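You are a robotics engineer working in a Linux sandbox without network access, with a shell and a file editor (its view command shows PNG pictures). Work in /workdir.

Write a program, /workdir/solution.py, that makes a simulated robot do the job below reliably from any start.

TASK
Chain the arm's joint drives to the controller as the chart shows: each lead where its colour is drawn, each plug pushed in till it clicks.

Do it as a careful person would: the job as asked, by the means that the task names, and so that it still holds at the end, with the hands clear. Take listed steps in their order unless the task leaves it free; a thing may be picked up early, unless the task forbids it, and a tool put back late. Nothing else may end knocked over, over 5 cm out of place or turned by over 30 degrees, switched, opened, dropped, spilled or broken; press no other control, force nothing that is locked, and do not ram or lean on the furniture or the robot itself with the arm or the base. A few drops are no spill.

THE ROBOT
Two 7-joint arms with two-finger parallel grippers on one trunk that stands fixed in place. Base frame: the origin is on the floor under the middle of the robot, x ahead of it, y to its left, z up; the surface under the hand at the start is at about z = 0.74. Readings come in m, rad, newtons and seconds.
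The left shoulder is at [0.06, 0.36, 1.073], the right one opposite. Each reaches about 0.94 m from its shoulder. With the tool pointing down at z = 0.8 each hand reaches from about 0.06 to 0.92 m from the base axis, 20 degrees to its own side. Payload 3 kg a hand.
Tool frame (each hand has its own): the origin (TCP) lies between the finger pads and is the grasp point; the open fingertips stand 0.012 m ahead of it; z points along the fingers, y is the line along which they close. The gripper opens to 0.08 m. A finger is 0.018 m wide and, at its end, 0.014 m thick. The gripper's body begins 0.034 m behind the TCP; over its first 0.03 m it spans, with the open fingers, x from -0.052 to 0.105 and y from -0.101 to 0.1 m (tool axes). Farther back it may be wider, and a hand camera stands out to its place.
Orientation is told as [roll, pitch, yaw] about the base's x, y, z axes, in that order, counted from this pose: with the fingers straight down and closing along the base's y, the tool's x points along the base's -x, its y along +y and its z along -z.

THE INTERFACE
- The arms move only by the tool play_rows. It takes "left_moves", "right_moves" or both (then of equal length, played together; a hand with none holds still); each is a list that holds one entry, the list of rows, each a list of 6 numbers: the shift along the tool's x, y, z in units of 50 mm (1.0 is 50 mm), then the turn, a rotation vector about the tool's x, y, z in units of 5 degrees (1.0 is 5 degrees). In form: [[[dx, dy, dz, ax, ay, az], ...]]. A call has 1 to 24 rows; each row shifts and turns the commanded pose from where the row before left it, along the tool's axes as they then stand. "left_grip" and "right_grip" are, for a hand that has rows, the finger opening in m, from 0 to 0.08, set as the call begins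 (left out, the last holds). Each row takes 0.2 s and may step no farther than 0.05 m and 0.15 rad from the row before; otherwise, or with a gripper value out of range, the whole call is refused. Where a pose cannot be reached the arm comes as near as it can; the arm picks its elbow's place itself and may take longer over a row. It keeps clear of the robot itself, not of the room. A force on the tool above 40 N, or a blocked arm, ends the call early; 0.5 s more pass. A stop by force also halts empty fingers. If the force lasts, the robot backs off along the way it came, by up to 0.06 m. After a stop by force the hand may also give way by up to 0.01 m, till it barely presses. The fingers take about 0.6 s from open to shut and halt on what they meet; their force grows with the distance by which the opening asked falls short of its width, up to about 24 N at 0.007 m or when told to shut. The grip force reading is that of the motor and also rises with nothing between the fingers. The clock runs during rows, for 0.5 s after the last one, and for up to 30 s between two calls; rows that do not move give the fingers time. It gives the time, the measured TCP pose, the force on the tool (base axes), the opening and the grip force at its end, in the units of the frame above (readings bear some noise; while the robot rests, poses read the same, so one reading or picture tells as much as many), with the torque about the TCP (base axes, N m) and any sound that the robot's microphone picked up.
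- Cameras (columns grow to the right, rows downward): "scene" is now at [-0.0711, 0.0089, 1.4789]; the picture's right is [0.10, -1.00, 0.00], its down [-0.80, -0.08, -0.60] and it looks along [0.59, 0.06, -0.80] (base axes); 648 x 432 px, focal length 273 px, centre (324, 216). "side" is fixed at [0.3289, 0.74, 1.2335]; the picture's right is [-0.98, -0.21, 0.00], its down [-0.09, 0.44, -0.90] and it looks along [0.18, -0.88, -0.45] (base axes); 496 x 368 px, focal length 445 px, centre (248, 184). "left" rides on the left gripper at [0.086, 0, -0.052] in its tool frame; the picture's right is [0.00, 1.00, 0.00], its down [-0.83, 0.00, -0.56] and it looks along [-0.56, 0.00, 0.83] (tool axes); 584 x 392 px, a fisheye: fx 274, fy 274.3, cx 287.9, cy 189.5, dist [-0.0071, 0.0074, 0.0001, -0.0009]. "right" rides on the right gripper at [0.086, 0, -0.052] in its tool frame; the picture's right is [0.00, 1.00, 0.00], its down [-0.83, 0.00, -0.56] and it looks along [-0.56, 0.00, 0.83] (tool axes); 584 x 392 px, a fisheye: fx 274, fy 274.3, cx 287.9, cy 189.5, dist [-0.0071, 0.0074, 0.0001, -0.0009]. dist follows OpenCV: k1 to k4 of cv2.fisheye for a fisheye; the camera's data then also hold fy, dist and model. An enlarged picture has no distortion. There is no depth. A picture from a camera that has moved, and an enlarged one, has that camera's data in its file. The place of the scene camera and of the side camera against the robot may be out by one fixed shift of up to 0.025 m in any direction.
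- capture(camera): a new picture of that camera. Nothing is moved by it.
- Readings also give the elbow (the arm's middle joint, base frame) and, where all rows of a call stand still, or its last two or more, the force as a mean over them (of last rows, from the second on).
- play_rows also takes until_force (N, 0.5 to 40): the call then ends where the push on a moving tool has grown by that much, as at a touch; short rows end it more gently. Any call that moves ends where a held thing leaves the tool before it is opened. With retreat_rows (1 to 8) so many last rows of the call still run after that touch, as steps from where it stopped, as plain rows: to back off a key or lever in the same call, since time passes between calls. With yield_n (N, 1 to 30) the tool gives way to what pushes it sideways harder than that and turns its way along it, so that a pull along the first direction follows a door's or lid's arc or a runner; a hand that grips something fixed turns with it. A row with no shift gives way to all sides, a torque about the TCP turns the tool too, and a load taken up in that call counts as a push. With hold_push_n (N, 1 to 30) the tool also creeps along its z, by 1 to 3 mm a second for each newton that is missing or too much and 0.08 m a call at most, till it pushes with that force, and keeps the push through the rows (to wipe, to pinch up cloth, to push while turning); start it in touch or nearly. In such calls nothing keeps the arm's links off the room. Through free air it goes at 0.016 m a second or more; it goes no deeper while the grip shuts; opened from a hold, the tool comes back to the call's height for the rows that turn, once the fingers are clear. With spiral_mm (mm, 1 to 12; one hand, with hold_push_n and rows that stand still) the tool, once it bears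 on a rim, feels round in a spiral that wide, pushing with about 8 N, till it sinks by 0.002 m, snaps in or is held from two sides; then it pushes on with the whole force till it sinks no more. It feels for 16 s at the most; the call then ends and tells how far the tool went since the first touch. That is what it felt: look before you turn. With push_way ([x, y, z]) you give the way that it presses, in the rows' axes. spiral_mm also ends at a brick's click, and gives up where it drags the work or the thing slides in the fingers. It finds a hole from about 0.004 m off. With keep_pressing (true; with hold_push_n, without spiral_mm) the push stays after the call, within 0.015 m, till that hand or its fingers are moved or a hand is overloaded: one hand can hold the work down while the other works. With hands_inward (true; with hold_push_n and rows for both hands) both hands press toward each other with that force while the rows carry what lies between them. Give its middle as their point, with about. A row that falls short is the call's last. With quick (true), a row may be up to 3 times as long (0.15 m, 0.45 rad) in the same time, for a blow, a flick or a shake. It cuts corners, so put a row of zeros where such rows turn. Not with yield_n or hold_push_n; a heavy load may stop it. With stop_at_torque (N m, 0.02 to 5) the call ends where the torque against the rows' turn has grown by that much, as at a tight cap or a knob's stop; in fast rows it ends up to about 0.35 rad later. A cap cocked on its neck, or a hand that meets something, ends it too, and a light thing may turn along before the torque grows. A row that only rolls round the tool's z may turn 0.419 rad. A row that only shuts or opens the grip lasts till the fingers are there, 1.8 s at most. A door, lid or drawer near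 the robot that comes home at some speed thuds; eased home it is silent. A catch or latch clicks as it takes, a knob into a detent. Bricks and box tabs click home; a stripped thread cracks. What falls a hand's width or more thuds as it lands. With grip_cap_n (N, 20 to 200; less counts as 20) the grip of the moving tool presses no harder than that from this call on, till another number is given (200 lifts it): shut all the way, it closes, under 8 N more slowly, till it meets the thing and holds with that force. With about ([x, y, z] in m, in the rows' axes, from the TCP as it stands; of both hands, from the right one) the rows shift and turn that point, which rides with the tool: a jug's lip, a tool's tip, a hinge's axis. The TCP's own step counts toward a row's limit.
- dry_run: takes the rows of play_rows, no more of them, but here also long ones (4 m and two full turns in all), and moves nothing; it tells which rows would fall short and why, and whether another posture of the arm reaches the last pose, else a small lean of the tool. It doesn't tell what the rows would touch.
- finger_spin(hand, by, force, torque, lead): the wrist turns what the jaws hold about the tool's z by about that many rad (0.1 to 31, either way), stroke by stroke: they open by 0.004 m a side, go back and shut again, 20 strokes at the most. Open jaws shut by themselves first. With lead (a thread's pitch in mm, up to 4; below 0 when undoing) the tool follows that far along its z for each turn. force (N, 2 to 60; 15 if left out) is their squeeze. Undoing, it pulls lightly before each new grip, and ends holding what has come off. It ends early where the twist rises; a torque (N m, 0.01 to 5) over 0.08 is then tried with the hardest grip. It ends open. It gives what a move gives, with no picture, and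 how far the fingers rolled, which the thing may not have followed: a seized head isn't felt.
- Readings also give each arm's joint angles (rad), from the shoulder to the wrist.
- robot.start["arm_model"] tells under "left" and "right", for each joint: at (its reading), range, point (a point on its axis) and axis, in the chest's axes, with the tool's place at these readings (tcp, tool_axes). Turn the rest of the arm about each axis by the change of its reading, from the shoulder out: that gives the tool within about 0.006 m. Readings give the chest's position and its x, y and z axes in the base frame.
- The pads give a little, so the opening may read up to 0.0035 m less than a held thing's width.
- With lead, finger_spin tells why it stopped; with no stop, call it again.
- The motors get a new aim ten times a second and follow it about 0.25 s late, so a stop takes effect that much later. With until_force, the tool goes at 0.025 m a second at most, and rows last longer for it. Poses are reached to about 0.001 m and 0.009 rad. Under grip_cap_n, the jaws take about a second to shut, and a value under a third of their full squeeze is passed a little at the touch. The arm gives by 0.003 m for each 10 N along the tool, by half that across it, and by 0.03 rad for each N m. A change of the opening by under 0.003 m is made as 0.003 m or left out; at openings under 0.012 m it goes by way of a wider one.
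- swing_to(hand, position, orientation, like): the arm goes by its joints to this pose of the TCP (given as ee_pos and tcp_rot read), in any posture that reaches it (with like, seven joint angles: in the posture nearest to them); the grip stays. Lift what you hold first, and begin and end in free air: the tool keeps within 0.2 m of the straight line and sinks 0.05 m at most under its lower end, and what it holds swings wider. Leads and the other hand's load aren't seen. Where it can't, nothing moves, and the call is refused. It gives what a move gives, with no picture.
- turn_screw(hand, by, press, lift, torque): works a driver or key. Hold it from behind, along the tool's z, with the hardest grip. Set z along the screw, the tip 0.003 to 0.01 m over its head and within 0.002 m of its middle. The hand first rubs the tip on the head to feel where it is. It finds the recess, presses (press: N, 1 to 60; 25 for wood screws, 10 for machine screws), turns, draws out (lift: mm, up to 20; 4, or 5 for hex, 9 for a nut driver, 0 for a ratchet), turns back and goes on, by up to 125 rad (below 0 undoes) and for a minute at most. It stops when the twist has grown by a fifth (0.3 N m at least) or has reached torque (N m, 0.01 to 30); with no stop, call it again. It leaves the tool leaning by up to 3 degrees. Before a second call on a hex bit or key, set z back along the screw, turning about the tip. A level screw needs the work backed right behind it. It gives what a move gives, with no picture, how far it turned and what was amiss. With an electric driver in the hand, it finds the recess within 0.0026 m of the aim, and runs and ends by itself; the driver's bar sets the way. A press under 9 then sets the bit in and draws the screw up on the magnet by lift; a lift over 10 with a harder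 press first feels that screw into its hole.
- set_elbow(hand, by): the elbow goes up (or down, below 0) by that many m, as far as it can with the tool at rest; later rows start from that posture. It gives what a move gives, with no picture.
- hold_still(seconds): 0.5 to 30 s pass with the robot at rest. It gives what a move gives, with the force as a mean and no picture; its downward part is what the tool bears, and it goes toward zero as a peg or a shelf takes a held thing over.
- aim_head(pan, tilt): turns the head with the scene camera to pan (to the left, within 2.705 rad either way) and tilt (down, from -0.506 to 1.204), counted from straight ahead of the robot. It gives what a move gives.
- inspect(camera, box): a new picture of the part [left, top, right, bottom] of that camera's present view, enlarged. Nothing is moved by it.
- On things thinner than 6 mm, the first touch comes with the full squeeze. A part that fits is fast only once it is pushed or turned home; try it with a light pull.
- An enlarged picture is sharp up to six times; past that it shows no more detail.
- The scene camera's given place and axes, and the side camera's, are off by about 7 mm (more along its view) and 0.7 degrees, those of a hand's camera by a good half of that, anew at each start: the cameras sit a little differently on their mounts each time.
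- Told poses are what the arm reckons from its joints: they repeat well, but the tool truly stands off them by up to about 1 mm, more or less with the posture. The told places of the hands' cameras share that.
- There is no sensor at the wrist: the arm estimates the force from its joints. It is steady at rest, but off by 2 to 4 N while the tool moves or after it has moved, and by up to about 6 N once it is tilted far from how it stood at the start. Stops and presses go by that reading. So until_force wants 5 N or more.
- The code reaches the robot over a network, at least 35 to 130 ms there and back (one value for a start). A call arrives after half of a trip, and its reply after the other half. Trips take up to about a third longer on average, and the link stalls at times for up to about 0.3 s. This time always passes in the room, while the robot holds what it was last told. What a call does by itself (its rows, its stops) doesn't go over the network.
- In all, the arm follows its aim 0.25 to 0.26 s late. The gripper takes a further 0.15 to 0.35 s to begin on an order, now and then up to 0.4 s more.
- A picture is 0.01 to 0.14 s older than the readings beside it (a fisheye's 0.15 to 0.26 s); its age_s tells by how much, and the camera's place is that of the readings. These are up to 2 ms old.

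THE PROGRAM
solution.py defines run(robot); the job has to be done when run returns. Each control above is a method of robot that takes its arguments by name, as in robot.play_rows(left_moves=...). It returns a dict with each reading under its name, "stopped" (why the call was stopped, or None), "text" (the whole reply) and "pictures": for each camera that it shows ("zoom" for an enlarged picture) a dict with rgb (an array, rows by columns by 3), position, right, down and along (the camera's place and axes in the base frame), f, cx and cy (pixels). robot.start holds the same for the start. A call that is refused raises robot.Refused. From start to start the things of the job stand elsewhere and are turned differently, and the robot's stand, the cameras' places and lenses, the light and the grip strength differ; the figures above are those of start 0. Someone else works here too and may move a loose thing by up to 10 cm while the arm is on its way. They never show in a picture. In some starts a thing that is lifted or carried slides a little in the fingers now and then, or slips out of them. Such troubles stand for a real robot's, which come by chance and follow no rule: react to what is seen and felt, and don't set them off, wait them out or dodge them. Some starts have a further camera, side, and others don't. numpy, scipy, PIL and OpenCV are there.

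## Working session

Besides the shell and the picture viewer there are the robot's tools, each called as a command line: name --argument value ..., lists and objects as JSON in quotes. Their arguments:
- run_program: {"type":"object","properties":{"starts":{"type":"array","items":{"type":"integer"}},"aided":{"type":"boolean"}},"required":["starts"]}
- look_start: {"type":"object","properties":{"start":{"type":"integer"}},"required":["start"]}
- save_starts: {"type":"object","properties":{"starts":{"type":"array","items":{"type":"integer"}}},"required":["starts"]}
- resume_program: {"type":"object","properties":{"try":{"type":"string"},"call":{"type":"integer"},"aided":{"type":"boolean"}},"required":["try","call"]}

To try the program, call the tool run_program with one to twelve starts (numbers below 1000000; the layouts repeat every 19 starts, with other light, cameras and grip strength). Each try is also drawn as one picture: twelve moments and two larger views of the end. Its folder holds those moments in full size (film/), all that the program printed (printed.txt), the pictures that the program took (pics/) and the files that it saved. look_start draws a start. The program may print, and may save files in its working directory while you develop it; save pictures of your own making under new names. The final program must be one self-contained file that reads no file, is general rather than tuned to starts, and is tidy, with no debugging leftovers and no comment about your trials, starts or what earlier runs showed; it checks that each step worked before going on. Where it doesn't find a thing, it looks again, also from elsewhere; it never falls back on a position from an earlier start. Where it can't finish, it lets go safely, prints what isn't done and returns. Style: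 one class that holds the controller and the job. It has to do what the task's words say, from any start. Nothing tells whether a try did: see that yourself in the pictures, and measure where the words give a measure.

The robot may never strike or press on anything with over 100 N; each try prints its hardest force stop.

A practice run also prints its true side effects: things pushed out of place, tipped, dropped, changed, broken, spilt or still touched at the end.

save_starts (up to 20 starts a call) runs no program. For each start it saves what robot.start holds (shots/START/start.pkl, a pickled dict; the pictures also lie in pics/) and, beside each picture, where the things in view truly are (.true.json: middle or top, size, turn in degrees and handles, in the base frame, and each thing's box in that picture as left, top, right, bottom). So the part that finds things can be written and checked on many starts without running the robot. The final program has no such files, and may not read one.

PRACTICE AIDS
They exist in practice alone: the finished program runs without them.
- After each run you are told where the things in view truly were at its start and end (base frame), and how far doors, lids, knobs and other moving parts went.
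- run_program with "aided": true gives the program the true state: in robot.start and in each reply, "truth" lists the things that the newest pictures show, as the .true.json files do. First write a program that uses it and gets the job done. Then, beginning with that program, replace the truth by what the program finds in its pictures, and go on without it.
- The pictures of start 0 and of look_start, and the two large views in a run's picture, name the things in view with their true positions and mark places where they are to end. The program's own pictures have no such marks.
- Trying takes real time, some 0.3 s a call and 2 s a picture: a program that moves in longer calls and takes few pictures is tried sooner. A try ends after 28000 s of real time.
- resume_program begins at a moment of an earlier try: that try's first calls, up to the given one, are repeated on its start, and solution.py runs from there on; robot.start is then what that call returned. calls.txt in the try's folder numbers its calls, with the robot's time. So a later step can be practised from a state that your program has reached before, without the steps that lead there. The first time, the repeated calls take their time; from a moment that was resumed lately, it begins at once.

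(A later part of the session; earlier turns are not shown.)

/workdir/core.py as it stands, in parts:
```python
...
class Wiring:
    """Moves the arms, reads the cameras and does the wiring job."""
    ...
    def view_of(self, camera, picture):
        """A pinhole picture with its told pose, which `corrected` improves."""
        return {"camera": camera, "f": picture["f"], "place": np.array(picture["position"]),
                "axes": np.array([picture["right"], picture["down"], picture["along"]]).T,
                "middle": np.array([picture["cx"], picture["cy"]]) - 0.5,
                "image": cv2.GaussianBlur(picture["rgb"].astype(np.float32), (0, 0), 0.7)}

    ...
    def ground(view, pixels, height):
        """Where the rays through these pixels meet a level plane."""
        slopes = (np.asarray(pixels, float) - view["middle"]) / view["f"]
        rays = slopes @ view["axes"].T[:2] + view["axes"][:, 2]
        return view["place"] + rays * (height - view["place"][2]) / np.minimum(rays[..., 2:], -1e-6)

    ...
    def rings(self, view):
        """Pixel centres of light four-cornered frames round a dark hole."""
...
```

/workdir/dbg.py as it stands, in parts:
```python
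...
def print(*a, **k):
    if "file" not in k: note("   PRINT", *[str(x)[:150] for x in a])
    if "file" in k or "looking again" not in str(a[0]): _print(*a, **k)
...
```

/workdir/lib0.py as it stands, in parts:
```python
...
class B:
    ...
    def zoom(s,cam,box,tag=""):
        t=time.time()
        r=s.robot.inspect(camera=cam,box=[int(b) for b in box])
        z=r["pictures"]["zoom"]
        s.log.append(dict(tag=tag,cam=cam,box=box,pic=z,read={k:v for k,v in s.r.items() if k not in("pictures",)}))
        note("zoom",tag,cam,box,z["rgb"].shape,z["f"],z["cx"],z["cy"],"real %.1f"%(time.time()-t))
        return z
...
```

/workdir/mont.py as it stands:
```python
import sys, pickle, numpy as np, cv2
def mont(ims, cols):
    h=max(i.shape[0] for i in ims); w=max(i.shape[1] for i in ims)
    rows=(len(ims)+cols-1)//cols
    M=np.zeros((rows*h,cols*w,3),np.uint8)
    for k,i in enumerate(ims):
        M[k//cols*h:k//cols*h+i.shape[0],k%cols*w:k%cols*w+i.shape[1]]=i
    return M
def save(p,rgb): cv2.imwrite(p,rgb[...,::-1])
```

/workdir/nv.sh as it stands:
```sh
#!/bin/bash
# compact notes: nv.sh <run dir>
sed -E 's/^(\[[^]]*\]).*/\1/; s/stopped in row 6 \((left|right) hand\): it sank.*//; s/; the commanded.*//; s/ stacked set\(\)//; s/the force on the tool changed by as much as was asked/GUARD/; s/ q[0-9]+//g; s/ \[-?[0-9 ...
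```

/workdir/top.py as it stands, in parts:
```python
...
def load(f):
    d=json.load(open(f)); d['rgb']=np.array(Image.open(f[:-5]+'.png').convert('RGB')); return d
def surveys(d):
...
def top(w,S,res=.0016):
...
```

run_program --starts '[1,3,6,7,8,10,12,13,14,15,16,18]' --aided true

```text
start 1: the program ran to its end; ended at 684 s after 393 calls; force stops 0; side effects: none; picture: runs/019_start1/film.png
truly, at the start (base frame, m): network lead middle [0.465, -0.089, 0.743]; network plug middle [0.514, 0.004, 0.747], turned -51.0 degrees; network plug middle [0.567, -0.062, 0.747], turned -51.0 degrees; network lead middle [0.389, 0.17, 0.743]; network plug middle [0.44, 0.262, 0.747], turned -53.0 degrees; network plug middle [0.491, 0.195, 0.747], turned -53.0 degrees; network lead middle [0.45, -0.249, 0.743]; network plug middle [0.523, -0.173, 0.747], turned -68.0 degrees; network plug middle [0.556, -0.25, 0.747], turned -67.0 degrees; network lead middle [0.495, 0.215, 0.743]; network plug middle [0.599, 0.198, 0.747], turned -123.0 degrees; network plug middle [0.553, 0.127, 0.747], turned -123.0 degrees
truly, at the end (base frame, m): network lead middle [0.552, 0.238, 0.76]; network plug middle [0.646, 0.288, 0.774], turned -90.0 degrees; network plug middle [0.646, 0.187, 0.774], turned -90.0 degrees; network lead middle [0.552, 0.093, 0.76]; network plug middle [0.646, 0.143, 0.774], turned -90.0 degrees; network plug middle [0.646, 0.042, 0.774], turned -90.0 degrees; network lead middle [0.552, -0.052, 0.76]; network plug middle [0.646, -0.002, 0.774], turned -90.0 degrees; network plug middle [0.646, -0.103, 0.774], turned -90.0 degrees; network lead middle [0.552, -0.197, 0.76]; network plug middle [0.646, -0.147,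 0.774], turned -90.0 degrees; network plug middle [0.646, -0.248, 0.774], turned -90.0 degrees
All leads are plugged in.

start 3: the program ran to its end; ended at 699 s after 400 calls; force stops 0; side effects: none; picture: runs/019_start3/film.png
truly, at the start (base frame, m): network lead middle [0.287, 0.016, 0.743]; network plug middle [0.387, 0.05, 0.747], turned -95.0 degrees; network plug middle [0.379, -0.034, 0.747], turned -95.0 degrees; network lead middle [0.367, 0.325, 0.743]; network plug middle [0.467, 0.358, 0.747], turned -95.0 degrees; network plug middle [0.46, 0.275, 0.747], turned -95.0 degrees; network lead middle [0.328, -0.162, 0.743]; network plug middle [0.419, -0.109, 0.747], turned -83.0 degrees; network plug middle [0.429, -0.192, 0.747], turned -83.0 degrees; network lead middle [0.367, 0.137, 0.743]; network plug middle [0.462, 0.182, 0.747], turned -88.0 degrees; network plug middle [0.465, 0.098, 0.747], turned -88.0 degrees; wiring chart middle [0.725, 0.089, 0.873], turned -93.0 degrees
truly, at the end (base frame, m): network lead middle [0.401, 0.338, 0.76]; network plug middle [0.496, 0.388, 0.774], turned -90.0 degrees; network plug middle [0.496, 0.287, 0.774], turned -91.0 degrees; network lead middle [0.401, 0.193, 0.761]; network plug middle [0.496, 0.243, 0.775], turned -91.0 degrees; network plug middle [0.496, 0.142, 0.774], turned -90.0 degrees; network lead middle [0.401, 0.048, 0.76]; network plug middle [0.496, 0.098, 0.774], turned -90.0 degrees; network plug middle [0.496, -0.003, 0.774], turned -90.0 degrees; network lead middle [0.401, -0.095, 0.762]; network plug middle [0.496, -0.047, 0.774], turned -90.0 degrees; network plug middle [0.495, -0.147, 0.775], turned -92.0 degrees
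All leads are plugged in.

start 6: the program ran to its end; ended at 51 s after 40 calls; force stops 0; side effects: none; picture: runs/019_start6/film.png
truly, at the start (base frame, m): network lead middle [0.488, -0.157, 0.743]; network plug middle [0.573, -0.096, 0.747], turned -78.0 degrees; network plug middle [0.591, -0.179, 0.747], turned -78.0 degrees; network lead middle [0.54, 0.203, 0.743]; network plug middle [0.62, 0.272, 0.747], turned -73.0 degrees; network plug middle [0.645, 0.192, 0.747], turned -73.0 degrees; network lead middle [0.503, -0.302, 0.743]; network plug middle [0.599, -0.259, 0.747], turned -89.0 degrees; network plug middle [0.6, -0.343, 0.747], turned -89.0 degrees; network lead middle [0.54, 0.039, 0.743]; network plug middle [0.633, 0.089, 0.747], turned -85.0 degrees; network plug middle [0.64, 0.005, 0.747], turned -85.0 degrees; wiring chart middle [0.9, -0.049, 0.873], turned -88.0 degrees
truly, at the end (base frame, m): network lead middle [0.488, -0.157, 0.743]; network plug middle [0.573, -0.096, 0.747], turned -78.0 degrees; network plug middle [0.591, -0.179, 0.747], turned -78.0 degrees; network lead middle [0.54, 0.203, 0.743]; network plug middle [0.62, 0.272, 0.747], turned -73.0 degrees; network plug middle [0.645, 0.192, 0.747], turned -73.0 degrees; network lead middle [0.503, -0.302, 0.743]; network plug middle [0.599, -0.259, 0.747], turned -89.0 degrees; network plug middle [0.6, -0.343, 0.747], turned -89.0 degrees; network lead middle [0.54, 0.039, 0.743]; network plug middle [0.633, 0.089, 0.747], turned -85.0 degrees; network plug middle [0.64, 0.005, 0.747], turned -85.0 degrees
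Stopped: the sockets were not seen from close by
Not plugged in: red, yellow, green, blue.

start 7: the program ran to its end; ended at 849 s after 479 calls; force stops 0; side effects: none; picture: runs/019_start7/film.png
truly, at the start (base frame, m): network lead middle [0.316, -0.072, 0.743]; network plug middle [0.421, -0.078, 0.747], turned -117.0 degrees; network plug middle [0.383, -0.153, 0.747], turned -117.0 degrees; network lead middle [0.309, 0.253, 0.743]; network plug middle [0.408, 0.289, 0.747], turned -94.0 degrees; network plug middle [0.403, 0.205, 0.747], turned -94.0 degrees; network lead middle [0.352, -0.344, 0.743]; network plug middle [0.42, -0.263, 0.747], turned -64.0 degrees; network plug middle [0.457, -0.338, 0.747], turned -64.0 degrees; network lead middle [0.305, 0.107, 0.743]; network plug middle [0.409, 0.098, 0.747], turned -118.0 degrees; network plug middle [0.369, 0.024, 0.747], turned -118.0 degrees; wiring chart middle [0.753, 0.037, 0.873], turned -79.0 degrees
truly, at the end (base frame, m): network lead middle [0.403, 0.192, 0.76]; network plug middle [0.496, 0.238, 0.775], turned -91.0 degrees; network plug middle [0.496, 0.137, 0.774], turned -90.0 degrees; network lead middle [0.402, 0.042, 0.759]; network plug middle [0.496, 0.093, 0.774], turned -90.0 degrees; network plug middle [0.496, -0.008, 0.774], turned -90.0 degrees; network lead middle [0.401, -0.103, 0.761]; network plug middle [0.496, -0.052, 0.774], turned -90.0 degrees; network plug middle [0.496, -0.153, 0.774], turned -90.0 degrees; network lead middle [0.402, -0.248, 0.76]; network plug middle [0.496, -0.197, 0.774], turned -90.0 degrees; network plug middle [0.496, -0.298, 0.774], turned -89.0 degrees
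All leads are plugged in.

start 8: the program ran to its end; ended at 775 s after 453 calls; force stops 0; side effects: none; picture: runs/019_start8/film.png
truly, at the start (base frame, m): network lead middle [0.4, -0.153, 0.744]; network plug middle [0.507, -0.114, 0.747], turned -105.0 degrees; network plug middle [0.484, -0.195, 0.747], turned -106.0 degrees; network lead middle [0.306, 0.141, 0.744]; network plug middle [0.407, 0.171, 0.747], turned -97.0 degrees; network plug middle [0.397, 0.088, 0.748], turned -96.0 degrees; network lead middle [0.265, -0.206, 0.743]; network plug middle [0.36, -0.16, 0.748], turned -88.0 degrees; network plug middle [0.363, -0.243, 0.747], turned -87.0 degrees; network lead middle [0.385, 0.06, 0.743]; network plug middle [0.488, 0.08, 0.747], turned -102.0 degrees; network plug middle [0.47, -0.002, 0.747], turned -102.0 degrees; wiring chart middle [0.756, -0.102, 0.873], turned -93.0 degrees
truly, at the end (base frame, m): network lead middle [0.455, 0.116, 0.76]; network plug middle [0.546, 0.188, 0.774], turned -90.0 degrees; network plug middle [0.546, 0.087, 0.774], turned -90.0 degrees; network lead middle [0.451, -0.008, 0.761]; network plug middle [0.546, 0.043, 0.774], turned -90.0 degrees; network plug middle [0.546, -0.058, 0.774], turned -90.0 degrees; network lead middle [0.451, -0.153, 0.761]; network plug middle [0.546, -0.102, 0.774], turned -90.0 degrees; network plug middle [0.546, -0.203, 0.774], turned -90.0 degrees; network lead middle [0.452, -0.302, 0.76]; network plug middle [0.546, -0.247, 0.774], turned -89.0 degrees; network plug middle [0.546, -0.348, 0.774], turned -90.0 degrees
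All leads are plugged in.

start 10: the program ran to its end; ended at 600 s after 364 calls; force stops 0; side effects: none; picture: runs/019_start10/film.png
truly, at the start (base frame, m): network lead middle [0.471, -0.059, 0.743]; network plug middle [0.564, -0.012, 0.747], turned -87.0 degrees; network plug middle [0.569, -0.096, 0.747], turned -87.0 degrees; network lead middle [0.429, 0.168, 0.743]; network plug middle [0.533, 0.181, 0.747], turned -106.0 degrees; network plug middle [0.51, 0.101, 0.747], turned -106.0 degrees; network lead middle [0.53, -0.238, 0.743]; network plug middle [0.596, -0.156, 0.747], turned -62.0 degrees; network plug middle [0.635, -0.231, 0.747], turned -62.0 degrees; network lead middle [0.534, 0.102, 0.743]; network plug middle [0.638, 0.117, 0.747], turned -105.0 degrees; network plug middle [0.616, 0.036, 0.747], turned -105.0 degrees
truly, at the end (base frame, m): network lead middle [0.601, 0.237, 0.761]; network plug middle [0.696, 0.288, 0.774], turned -90.0 degrees; network plug middle [0.696, 0.187, 0.774], turned -89.0 degrees; network lead middle [0.601, 0.093, 0.761]; network plug middle [0.696, 0.143, 0.774], turned -91.0 degrees; network plug middle [0.696, 0.042, 0.774], turned -90.0 degrees; network lead middle [0.601, -0.052, 0.761]; network plug middle [0.696, -0.002, 0.774], turned -90.0 degrees; network plug middle [0.696, -0.103, 0.774], turned -90.0 degrees; network lead middle [0.601, -0.197, 0.761]; network plug middle [0.696, -0.147, 0.774], turned -90.0 degrees; network plug middle [0.696, -0.248, 0.774], turned -90.0 degrees
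All leads are plugged in.

start 12: the program ran to its end; ended at 781 s after 423 calls; force stops 0; side effects: none; picture: runs/019_start12/film.png
truly, at the start (base frame, m): network lead middle [0.463, -0.03, 0.743]; network plug middle [0.566, -0.048, 0.747], turned -123.0 degrees; network plug middle [0.52, -0.118, 0.747], turned -123.0 degrees; network lead middle [0.426, 0.159, 0.745]; network plug middle [0.488, 0.244, 0.747], turned -59.0 degrees; network plug middle [0.53, 0.172, 0.748], turned -60.0 degrees; network lead middle [0.433, -0.292, 0.743]; network plug middle [0.51, -0.22, 0.747], turned -71.0 degrees; network plug middle [0.537, -0.3, 0.747], turned -71.0 degrees; network lead middle [0.47, 0.089, 0.743]; network plug middle [0.571, 0.117, 0.747], turned -96.0 degrees; network plug middle [0.56, 0.034, 0.747], turned -98.0 degrees
truly, at the end (base frame, m): network lead middle [0.552, 0.188, 0.759]; network plug middle [0.646, 0.238, 0.774], turned -90.0 degrees; network plug middle [0.646, 0.137, 0.774], turned -90.0 degrees; network lead middle [0.551, 0.043, 0.761]; network plug middle [0.646, 0.093, 0.774], turned -90.0 degrees; network plug middle [0.646, -0.008, 0.775], turned -90.0 degrees; network lead middle [0.551, -0.103, 0.76]; network plug middle [0.646, -0.052, 0.774], turned -90.0 degrees; network plug middle [0.646, -0.153, 0.775], turned -90.0 degrees; network lead middle [0.552, -0.247, 0.76]; network plug middle [0.646, -0.197, 0.774], turned -90.0 degrees; network plug middle [0.646, -0.298, 0.774], turned -90.0 degrees
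All leads are plugged in.

start 13: the program ran to its end; ended at 621 s after 365 calls; force stops 0; side effects: none; picture: runs/019_start13/film.png
truly, at the start (base frame, m): network lead middle [0.455, 0.057, 0.745]; network plug middle [0.553, 0.094, 0.747], turned -93.0 degrees; network plug middle [0.549, 0.01, 0.747], turned -93.0 degrees; network lead middle [0.466, 0.267, 0.743]; network plug middle [0.551, 0.329, 0.747], turned -77.0 degrees; network plug middle [0.57, 0.248, 0.747], turned -77.0 degrees; network lead middle [0.423, -0.215, 0.743]; network plug middle [0.522, -0.18, 0.747], turned -94.0 degrees; network plug middle [0.516, -0.264, 0.747], turned -94.0 degrees; network lead middle [0.477, 0.082, 0.743]; network plug middle [0.562, 0.137, 0.747], turned -84.0 degrees; network plug middle [0.583, 0.053, 0.747], turned -82.0 degrees; wiring chart middle [0.864, 0.07, 0.873], turned -94.0 degrees
truly, at the end (base frame, m): network lead middle [0.552, 0.238, 0.759]; network plug middle [0.646, 0.288, 0.774], turned -90.0 degrees; network plug middle [0.646, 0.187, 0.774], turned -90.0 degrees; network lead middle [0.551, 0.092, 0.76]; network plug middle [0.646, 0.143, 0.774], turned -90.0 degrees; network plug middle [0.646, 0.042, 0.774], turned -90.0 degrees; network lead middle [0.552, -0.052, 0.76]; network plug middle [0.646, -0.002, 0.774], turned -90.0 degrees; network plug middle [0.646, -0.103, 0.774], turned -90.0 degrees; network lead middle [0.552, -0.197, 0.76]; network plug middle [0.646, -0.147, 0.774], turned -90.0 degrees; network plug middle [0.646, -0.248, 0.774], turned -90.0 degrees
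All leads are plugged in.

start 14: the program ran to its end; ended at 697 s after 409 calls; force stops 0; side effects: none; picture: runs/019_start14/film.png
truly, at the start (base frame, m): network lead middle [0.419, 0.021, 0.743]; network plug middle [0.516, 0.063, 0.747], turned -90.0 degrees; network plug middle [0.515, -0.021, 0.747], turned -90.0 degrees; network lead middle [0.262, 0.306, 0.743]; network plug middle [0.352, 0.362, 0.747], turned -81.0 degrees; network plug middle [0.364, 0.279, 0.747], turned -81.0 degrees; network lead middle [0.338, -0.165, 0.743]; network plug middle [0.414, -0.092, 0.747], turned -70.0 degrees; network plug middle [0.444, -0.171, 0.747], turned -70.0 degrees; network lead middle [0.397, 0.237, 0.743]; network plug middle [0.488, 0.299, 0.747], turned -86.0 degrees; network plug middle [0.494, 0.215, 0.747], turned -86.0 degrees; wiring chart middle [0.76, 0.221, 0.873], turned -90.0 degrees
truly, at the end (base frame, m): network lead middle [0.451, 0.338, 0.763]; network plug middle [0.546, 0.388, 0.774], turned -90.0 degrees; network plug middle [0.546, 0.287, 0.774], turned -90.0 degrees; network lead middle [0.451, 0.192, 0.761]; network plug middle [0.546, 0.243, 0.774], turned -90.0 degrees; network plug middle [0.546, 0.142, 0.774], turned -90.0 degrees; network lead middle [0.451, 0.048, 0.76]; network plug middle [0.546, 0.098, 0.774], turned -90.0 degrees; network plug middle [0.546, -0.003, 0.774], turned -90.0 degrees; network lead middle [0.453, -0.11, 0.761]; network plug middle [0.546, -0.047, 0.774], turned -90.0 degrees; network plug middle [0.546, -0.148, 0.774], turned -90.0 degrees
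All leads are plugged in.

start 15: the program ran to its end; ended at 966 s after 579 calls; force stops 0; side effects: none; picture: runs/019_start15/film.png
truly, at the start (base frame, m): network lead middle [0.403, -0.145, 0.743]; network plug middle [0.491, -0.088, 0.747], turned -81.0 degrees; network plug middle [0.505, -0.17, 0.747], turned -81.0 degrees; network lead middle [0.34, 0.176, 0.745]; network plug middle [0.436, 0.225, 0.747], turned -85.0 degrees; network plug middle [0.438, 0.136, 0.748], turned -89.0 degrees; network lead middle [0.38, -0.311, 0.743]; network plug middle [0.464, -0.247, 0.747], turned -77.0 degrees; network plug middle [0.483, -0.329, 0.747], turned -77.0 degrees; network lead middle [0.381, 0.086, 0.743]; network plug middle [0.485, 0.079, 0.747], turned -118.0 degrees; network plug middle [0.447, 0.003, 0.747], turned -118.0 degrees; wiring chart middle [0.754, 0.021, 0.873], turned -85.0 degrees
truly, at the end (base frame, m): network lead middle [0.453, 0.192, 0.759]; network plug middle [0.546, 0.238, 0.774], turned -90.0 degrees; network plug middle [0.546, 0.138, 0.774], turned -91.0 degrees; network lead middle [0.451, 0.044, 0.76]; network plug middle [0.546, 0.093, 0.774], turned -90.0 degrees; network plug middle [0.546, -0.007, 0.774], turned -91.0 degrees; network lead middle [0.452, -0.102, 0.759]; network plug middle [0.546, -0.052, 0.774], turned -90.0 degrees; network plug middle [0.546, -0.153, 0.774], turned -90.0 degrees; network lead middle [0.452, -0.25, 0.761]; network plug middle [0.546, -0.197, 0.774], turned -90.0 degrees; network plug middle [0.546, -0.298, 0.775], turned -90.0 degrees
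All leads are plugged in.

start 16: the program ran to its end; ended at 705 s after 420 calls; force stops 0; side effects: none; picture: runs/019_start16/film.png
truly, at the start (base frame, m): network lead middle [0.395, -0.09, 0.743]; network plug middle [0.455, -0.004, 0.747], turned -59.0 degrees; network plug middle [0.499, -0.075, 0.747], turned -59.0 degrees; network lead middle [0.355, 0.241, 0.743]; network plug middle [0.455, 0.275, 0.747], turned -95.0 degrees; network plug middle [0.447, 0.191, 0.747], turned -95.0 degrees; network lead middle [0.399, -0.263, 0.743]; network plug middle [0.463, -0.179, 0.747], turned -61.0 degrees; network plug middle [0.503, -0.253, 0.747], turned -61.0 degrees; network lead middle [0.405, 0.081, 0.743]; network plug middle [0.489, 0.144, 0.747], turned -76.0 degrees; network plug middle [0.509, 0.063, 0.747], turned -76.0 degrees; wiring chart middle [0.757, 0.137, 0.873], turned -94.0 degrees
truly, at the end (base frame, m): network lead middle [0.452, 0.242, 0.759]; network plug middle [0.546, 0.288, 0.774], turned -90.0 degrees; network plug middle [0.545, 0.187, 0.774], turned -91.0 degrees; network lead middle [0.451, 0.094, 0.762]; network plug middle [0.546, 0.143, 0.774], turned -90.0 degrees; network plug middle [0.546, 0.043, 0.775], turned -91.0 degrees; network lead middle [0.451, -0.052, 0.76]; network plug middle [0.546, -0.002, 0.774], turned -90.0 degrees; network plug middle [0.546, -0.103, 0.774], turned -90.0 degrees; network lead middle [0.452, -0.197, 0.76]; network plug middle [0.546, -0.147, 0.774], turned -90.0 degrees; network plug middle [0.546, -0.248, 0.774], turned -90.0 degrees
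All leads are plugged in.

start 18: the program ran to its end; ended at 1240 s after 765 calls; force stops 0; side effects: none; picture: runs/019_start18/film.png
truly, at the start (base frame, m): network lead middle [0.531, -0.025, 0.743]; network plug middle [0.636, -0.018, 0.747], turned -110.0 degrees; network plug middle [0.607, -0.097, 0.747], turned -110.0 degrees; network lead middle [0.489, 0.218, 0.745]; network plug middle [0.589, 0.267, 0.747], turned -85.0 degrees; network plug middle [0.579, 0.191, 0.748], turned -77.0 degrees; network lead middle [0.528, -0.204, 0.743]; network plug middle [0.62, -0.153, 0.747], turned -85.0 degrees; network plug middle [0.628, -0.237, 0.747], turned -85.0 degrees; network lead middle [0.488, 0.128, 0.745]; network plug middle [0.59, 0.126, 0.748], turned -115.0 degrees; network plug middle [0.562, 0.052, 0.747], turned -113.0 degrees
truly, at the end (base frame, m): network lead middle [0.602, 0.238, 0.759]; network plug middle [0.696, 0.288, 0.774], turned -90.0 degrees; network plug middle [0.696, 0.187, 0.774], turned -90.0 degrees; network lead middle [0.653, -0.019, 0.761]; network plug middle [0.7, 0.056, 0.747], turned 171.0 degrees; network plug middle [0.695, 0.041, 0.774], turned 92.0 degrees; network lead middle [0.577, -0.062, 0.754]; network plug middle [0.64, 0.016, 0.749], turned -82.0 degrees; network plug middle [0.696, -0.103, 0.774], turned -90.0 degrees; network lead middle [0.602, -0.197, 0.761]; network plug middle [0.696, -0.147, 0.774], turned -90.0 degrees; network plug middle [0.696, -0.248, 0.774], turned -90.0 degrees
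Not plugged in: blue, red.
```

```bash
cd /workdir && cat runs/019_start6/notes.txt | cut -c1-300; ./nv.sh runs/019_start18 380 | cut -c1-380
```

```text
calib left [-1.9  3.2 -2.1  0.   0.  -0.7] [210.14722 204.54007 183.48793]
calib right [-0.5  2.6 -2.2  0.   0.   4.6] [200.05917 195.51491 178.59433]
   PRINT Stopped: the sockets were not seen from close by
   PRINT Not plugged in: red, yellow, green, blue.
calib left [ 1.4 -1.9 -1.8 | 0. | 0. | -1.1] [206.07806 197.41034 178.87369]calib right [ 5.5 -2.6 | 3.5 | 0. | 0. | -0.5] [184.69472 172.84854 148.1396 ]fit_rail [0, 1, 2, 7, 5, 6] [-2.4 -0.3 -2.3 | 0.3 -1.8 | 0. | 1.9 | 0.2 | 1.5 | 0.7 | 3.4 -1.3]rail [712.5 287.1 774.3 | -2.1] scene [-1.3 | 0.3 | 8. | -1.3 -7.3 -2.8]chart ['yellow', 'blue', 'red', 'green']
[39s r 37s] CARRY red to 651 {('green', 'blue'), ('blue', 'green')} | cord right [238. 498.] b211 moved 1.6 w 0.0029
[96s r 115s] CARRY green to 485 {('green', 'blue'), ('blue', 'green')} | cord right [270. 131.] b235 moved 0.7
[158s r 202s] CARRY blue to 195 | no hand SHIFT B(127,129 y111 e-1,-2,179) to 195 | ! | stopped in row 4: GUARD | ! | stopped in row 3: GUARD | miss left [0.583 0.159 0.758] err [ 0.5 -0.1 | 9.4] {'guard': 8, 'step': 0.002} [-1.702, -1.112, 2.061, 2.04, 1.323, 0.956, 1.566] | take left B(94,110 y135 e-0,-2,179) B(129,128 y112 e1,-2,180) w 0.0252 z 0.7669 j6 0.956 | PRINT blue l
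[182s r 222s] CARRY blue to 195 | no hand SHIFT B(93,112 y135 e-3,-2,179) to 195 | take right B(129,130 y112 e-2,-1,179) B(95,113 y136 e-2,0,-180) j6 1.026 | ! | stopped in row 2: GUARD
[219s r 265s] CARRY yellow to 50 {('yellow', 'blue')} | cord left [230. 295.] b236 moved 1.5
[277s r 344s] SEAT Y(83,85 y5) in 1 | take left Y(85,84 y5) j6 -0.223 | push True back 28.6 along -1.2 z +9.3
[312s r 383s] SEAT Y(75,-11 y28) in 0 | take left Y(77,-12 y27) w 0.0164 z 0.7559 j6 -0.117 | push True back 29.2 along -1.7 z +8.1
[347s r 426s] SEAT G(84,534 y3) in 7 | take right G(85,533 y3) j6 -0.298 | push True back 28.1 along -1.3 z +9.2
[380s r 464s] SEAT G(81,414 y28 e1,-1,-3) in 6 | take right G(82,413 y30) w 0.0164 z 0.7561 j6 -0.22 | push True back 28.4 along -1.3 z +8.4
[414s r 501s] CARRY red to 340 | cord right [212. 654.] b236 moved 1.3
[478s r 587s] CARRY blue to 195 | no hand SHIFT B(116,161 y101 e-1,-2,178) to 246 | take right B(118,162 y102 e-2,-0,-180) j6 0.763
[514s r 626s] SEAT B(78,234 y30 e1,-2,179) in 3 | take right B(80,234 y31 e-0,0,-180) B(39,217 y73 e-1,-2,-180) j6 -0.016 | push True back 29.4 along -1.2 z +9.2
[550s r 666s] CARRY blue to 145 {('blue', 'red')} | cord right [108. 281.] b170 moved 11.5 hang 0.113 w 0.0 | PRINT blue lead: the grip missed the cord; looking again
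[573s r 689s] SEAT B(37,218 y77 e-1,-3,-180) in 2 | no hand SHIFT B(37,218 y77 e-1,-3,-180) to 145 | PRINT blue lead: no hand can take the plug; looking again
[573s r 692s] CARRY blue to 145 {('blue', 'red')} | cord left [105. 279.] b168 moved 11.7 hang 0.111 w 0.0 | PRINT blue lead: the grip missed the cord; looking again
[596s r 716s] SEAT B(36,218 y77 e-1,-3,-179) in 2 | no hand SHIFT B(36,218 y77 e-1,-3,-179) to 145 | PRINT blue lead: no hand can take the plug; looking again
[596s r 719s] SEAT B(36,218 y77 e-1,-3,-179) in 2 | no hand CARRY blue to 145 {('blue', 'red')} | cord right [107. 279.] b171 moved 10.8 hang 0.114 w 0.0 | PRINT blue lead: the grip missed the cord; looking again
[621s r 743s] SHIFT B(36,218 y77 e-1,-3,-179) to 145 | PRINT blue lead: no hand can take the plug; looking again
[621s r 746s] SEAT B(36,218 y77 e-1,-3,-179) in 2 | no hand CARRY blue to 145 {('blue', 'red')} | cord left [106. 279.] b168 moved 11.4 hang 0.111 w 0.0 | PRINT blue lead: the grip missed the cord; looking again
[644s r 768s] SEAT B(36,218 y77 e-1,-3,-179) in 2 | no hand SHIFT B(36,218 y77 e-1,-3,-179) to 145 | PRINT blue lead: no hand can take the plug; looking again
[644s r 772s] CARRY blue to 145 {('blue', 'red')} | cord right [105. 278.] b167 moved 11.1 hang 0.110 w 0.0 | PRINT blue lead: the grip missed the cord; looking again
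[670s r 795s] SEAT B(36,218 y77 e-1,-3,-180) in 2 | no hand SHIFT B(36,218 y77 e-1,-3,-180) to 145 | PRINT blue lead: no hand can take the plug; looking again
[670s r 798s] SEAT B(36,218 y77 e-1,-3,-179) in 2 | no hand CARRY blue to 145 {('blue', 'red')} | cord left [106. 279.] b169 moved 11.4 hang 0.112 w 0.0 | PRINT blue lead: the grip missed the cord; looking again
[694s r 822s] CARRY red to 340 {('blue', 'red')} | cord right [236. 337.] b235 moved 1.8
[751s r 947s] SHIFT R(86,346 y-31 e2,1,-1 t86 h18) to 290 | ! | stopped in row 4: GUARD | miss right [ 0.624 -0.06 | 0.758] err [1.2 0.1 9.7] {'guard': 8, 'step': 0.002} [0.297, 0.75, 0.197, 1.826, -0.25, 0.59, 1.164] | take right R(82,381 y2) R(88,347 y-29 e2,4,-0) w 0.0252 z 0.7672 j6 0.59 | PRINT red lead: stopped in row 4: GUARD
[771s r 976s] CARRY red to 340 | cord left [237. 343.] b236 moved 1.1
[830s r 1093s] SHIFT R(89,297 y-7 e3,-0,-1 t84 h20) to 290 | take left R(89,297 y-5 e2,1,0 t84 h20) j6 0.703
[861s r 1142s] CARRY red to 340 | cord left [278. 338.] b236 moved 0.9 w 0.0029
[918s r 1214s] CARRY red to 340 | cord left [235. 342.] b237 moved 1.1
[975s r 1334s] SHIFT R(80,377 y3) to 391 | take left R(80,376 y2) j6 0.883
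[1008s r 1376s] SEAT R(80,391 y0) in 5 | take left R(79,390 y0) w 0.0164 z 0.7560 j6 0.323 | push True back 27.2 along -1.4 z +8.4
[1043s r 1420s] SEAT R(72,292 y18 e1,-1,1 t86 h19) in 4 | take left R(72,290 y17 e1,0,-1 t86 h19) w 0.0164 z 0.7572 j6 0.257 | ! | ! | push False back 29.8 along -2.3 z +9.8 | ! | stopped in row 2: GUARD | miss left [ 0.619 -0.003 | 0.784] err [60.2 | 2.1 | 0.1] {'guard': 30} [0.719, 0.834, -0.218, 1.752, -0.374, 0.209, 0.93] | PRINT red lead: stopped in row 2: GUARD
[1087s r 1502s] SEAT R(18,290 y0 e3,-2,1 t87 h18) in 4 | take right w 0.0164 z 0.7840 j6 0.232 | ! | ! | push False back 27.7 along -1.2 z +9.7 | PRINT red lead: the plug did not click; looking again
[1127s r 1568s] SHIFT R(67,286 y24 e2,-2,1 t85 h20) to 290 | take left R(67,284 y21 e2,1,1 t85 h20) j6 0.454
[1159s r 1628s] SEAT R(112,262 y40 e1,-2,2 t86 h19) in 4 | take left R(113,260 y36 e0,-1,-2 t89 h16) w 0.0168 z 0.7565 j6 0.447 | ! | stopped in row 9: GUARD | miss left [ 0.639 -0.003 | 0.804] err [-0.4 | 5.6 -2.7] {'guard': 10} [0.658, 0.71, -0.134, 1.878, -0.726, 0.251, 1.267] | ! | stopped in row 5: GUARD | miss left [0.638 0.003 0.758] err [ 0.7 -0.2 17.3] {'guard': 6} [0.
[1190s r 1707s] CARRY red to 290 | cord right [163. 329.] b170 moved 1.0 hang 0.113 w 0.0029
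[1240s r 1822s] | PRINT Not plugged in: blue, red.
```

```bash
cd /workdir && python3 top.py runs/019_start18 ":18" 3
```

```text
37 18
```

View /workdir/view/m1.png

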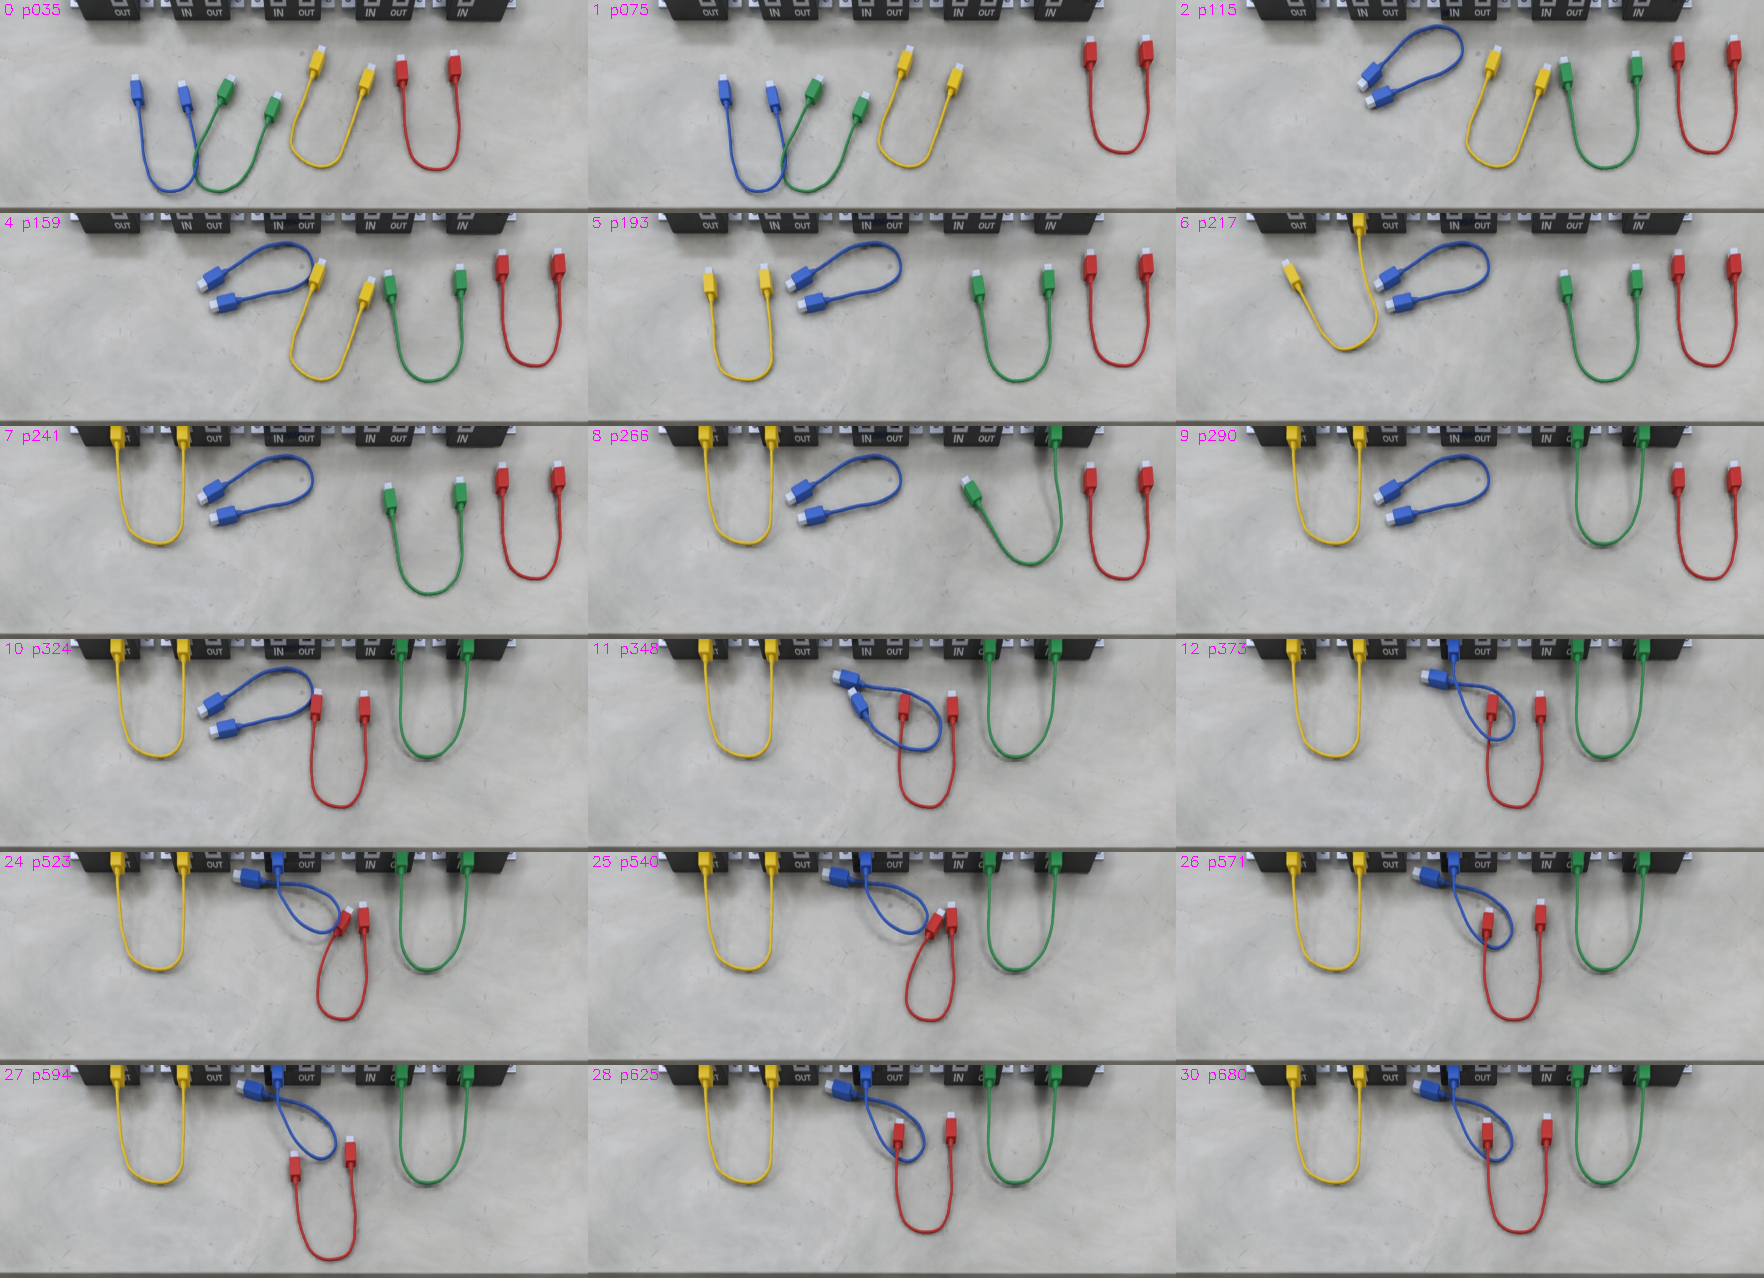

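```bash
cd /workdir && cat mont.py | head -30; ls runs/019_start6/pics | grep png | tr '\n' ' '; ls runs/019_start18/pics | grep png | head -24 | tr '\n' ' '; python3 - <<'EOF'
from PIL import Image
import numpy as np,cv2,glob
from mont import *
F=sorted(glob.glob('runs/019_start6/pics/*zoom.png'))
I=[cv2.resize(np.array(Image.open(f).convert('RGB')),(486,324)) for f in F]
save('view/m1.png',mont(I,4))
EOF
```

```text
import sys, pickle, numpy as np, cv2
def mont(ims, cols):
    h=max(i.shape[0] for i in ims); w=max(i.shape[1] for i in ims)
    rows=(len(ims)+cols-1)//cols
    M=np.zeros((rows*h,cols*w,3),np.uint8)
    for k,i in enumerate(ims):
        M[k//cols*h:k//cols*h+i.shape[0],k%cols*w:k%cols*w+i.shape[1]]=i
    return M
def save(p,rgb): cv2.imwrite(p,rgb[...,::-1])
000_left.png 000_right.png 000_scene.png 000_side.png 007_scene.png 008_zoom.png 009_zoom.png 010_zoom.png 014_zoom.png 017_zoom.png 021_zoom.png 024_zoom.png 032_zoom.png 035_zoom.png 039_zoom.png 042_zoom.png 000_left.png 000_right.png 000_scene.png 000_side.png 007_scene.png 008_zoom.png 009_zoom.png 010_zoom.png 013_zoom.png 017_zoom.png 024_zoom.png 028_zoom.png 034_zoom.png 035_zoom.png 036_zoom.png 037_zoom.png 043_zoom.png 075_zoom.png 076_zoom.png 078_zoom.png 084_zoom.png 115_zoom.png 116_zoom.png 117_zoom.png 
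```

View /workdir/view/m1.png

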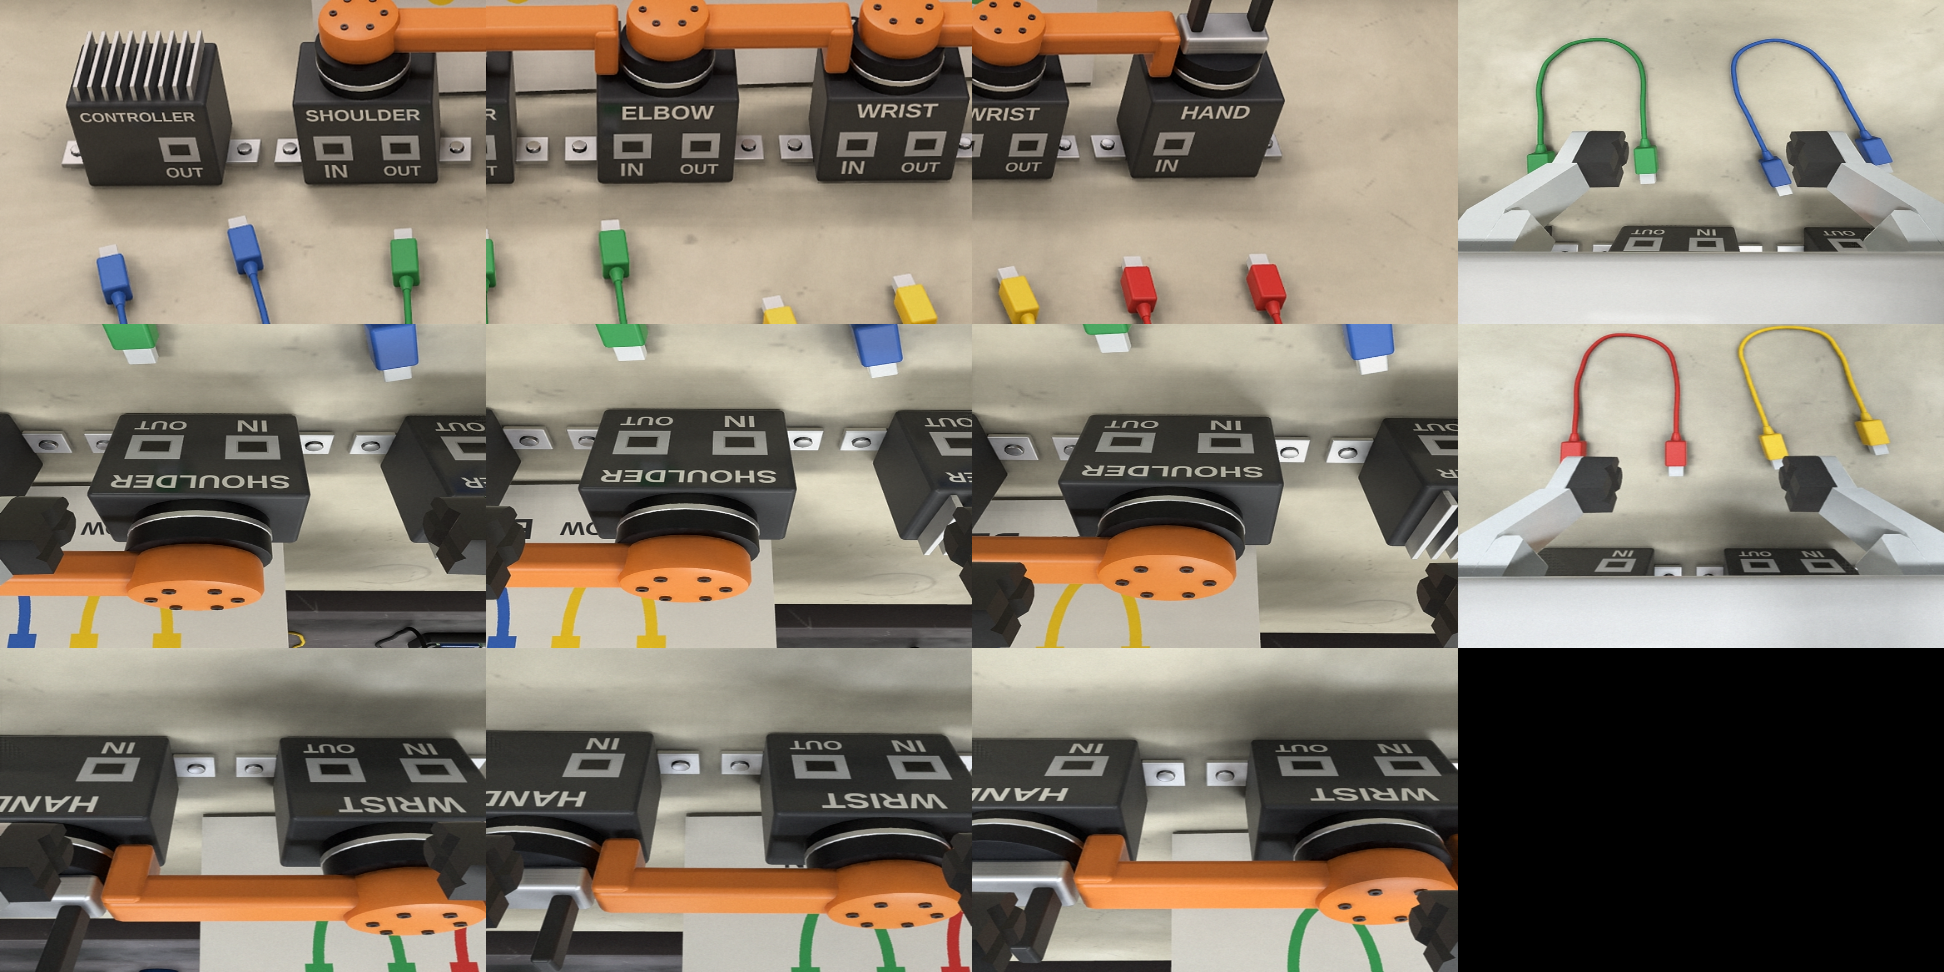

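```bash
cd /workdir && cat > vt3.py <<'EOF'
from top import *
w=Wiring(types.SimpleNamespace(start={'pictures':{}}))
d='runs/019_start6/pics/'
for cam,ns,wh in (('scene',(8,9,10),170),('left',(17,21,24),200),('right',(35,39,42),195)):
    w.white[cam]=np.full(3,wh*1.)
    for n in ns:
        v=w.view_of(cam,load(d+'%03d_zoom.json'%n))
        print(cam,n,[np.round(w.ground(v,p,.774)[:2]*1e3).tolist() for p in w.rings(v)])
EOF
python3 vt3.py
python3 - <<'EOF'
from top import *
I=[]
for s in (18,12,13,15):
    w,S=surveys(f'runs/019_start{s}')
    im=top(w,S[0],.0005)
    I.append(im[130:680,400:1360])
save('view/m1.png',mont(I,2))
EOF
```

```text
scene 8 [[740.0, 230.0], [742.0, 78.0], [741.0, 124.0], [740.0, 38.0], [739.0, 155.0]]
scene 9 [[743.0, -28.0], [743.0, -74.0], [745.0, -180.0], [746.0, -227.0], [778.0, -48.0], [740.0, 38.0], [742.0, -138.0], [741.0, 8.0]]
scene 10 [[745.0, -227.0], [747.0, -334.0]]
left 17 [[705.0, 140.0], [706.0, 97.0], [702.0, 168.0]]
left 21 [[706.0, 140.0], [706.0, 97.0], [703.0, 47.0], [702.0, 168.0]]
left 24 [[733.0, 100.0], [707.0, 140.0], [707.0, 97.0], [712.0, 47.0], [712.0, 169.0]]
right 35 [[708.0, -155.0], [708.0, -198.0], [709.0, -297.0]]
right 39 [[708.0, -154.0], [708.0, -198.0], [709.0, -297.0]]
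right 42 [[709.0, -155.0], [709.0, -198.0], [709.0, -297.0], [716.0, -260.0]]
```

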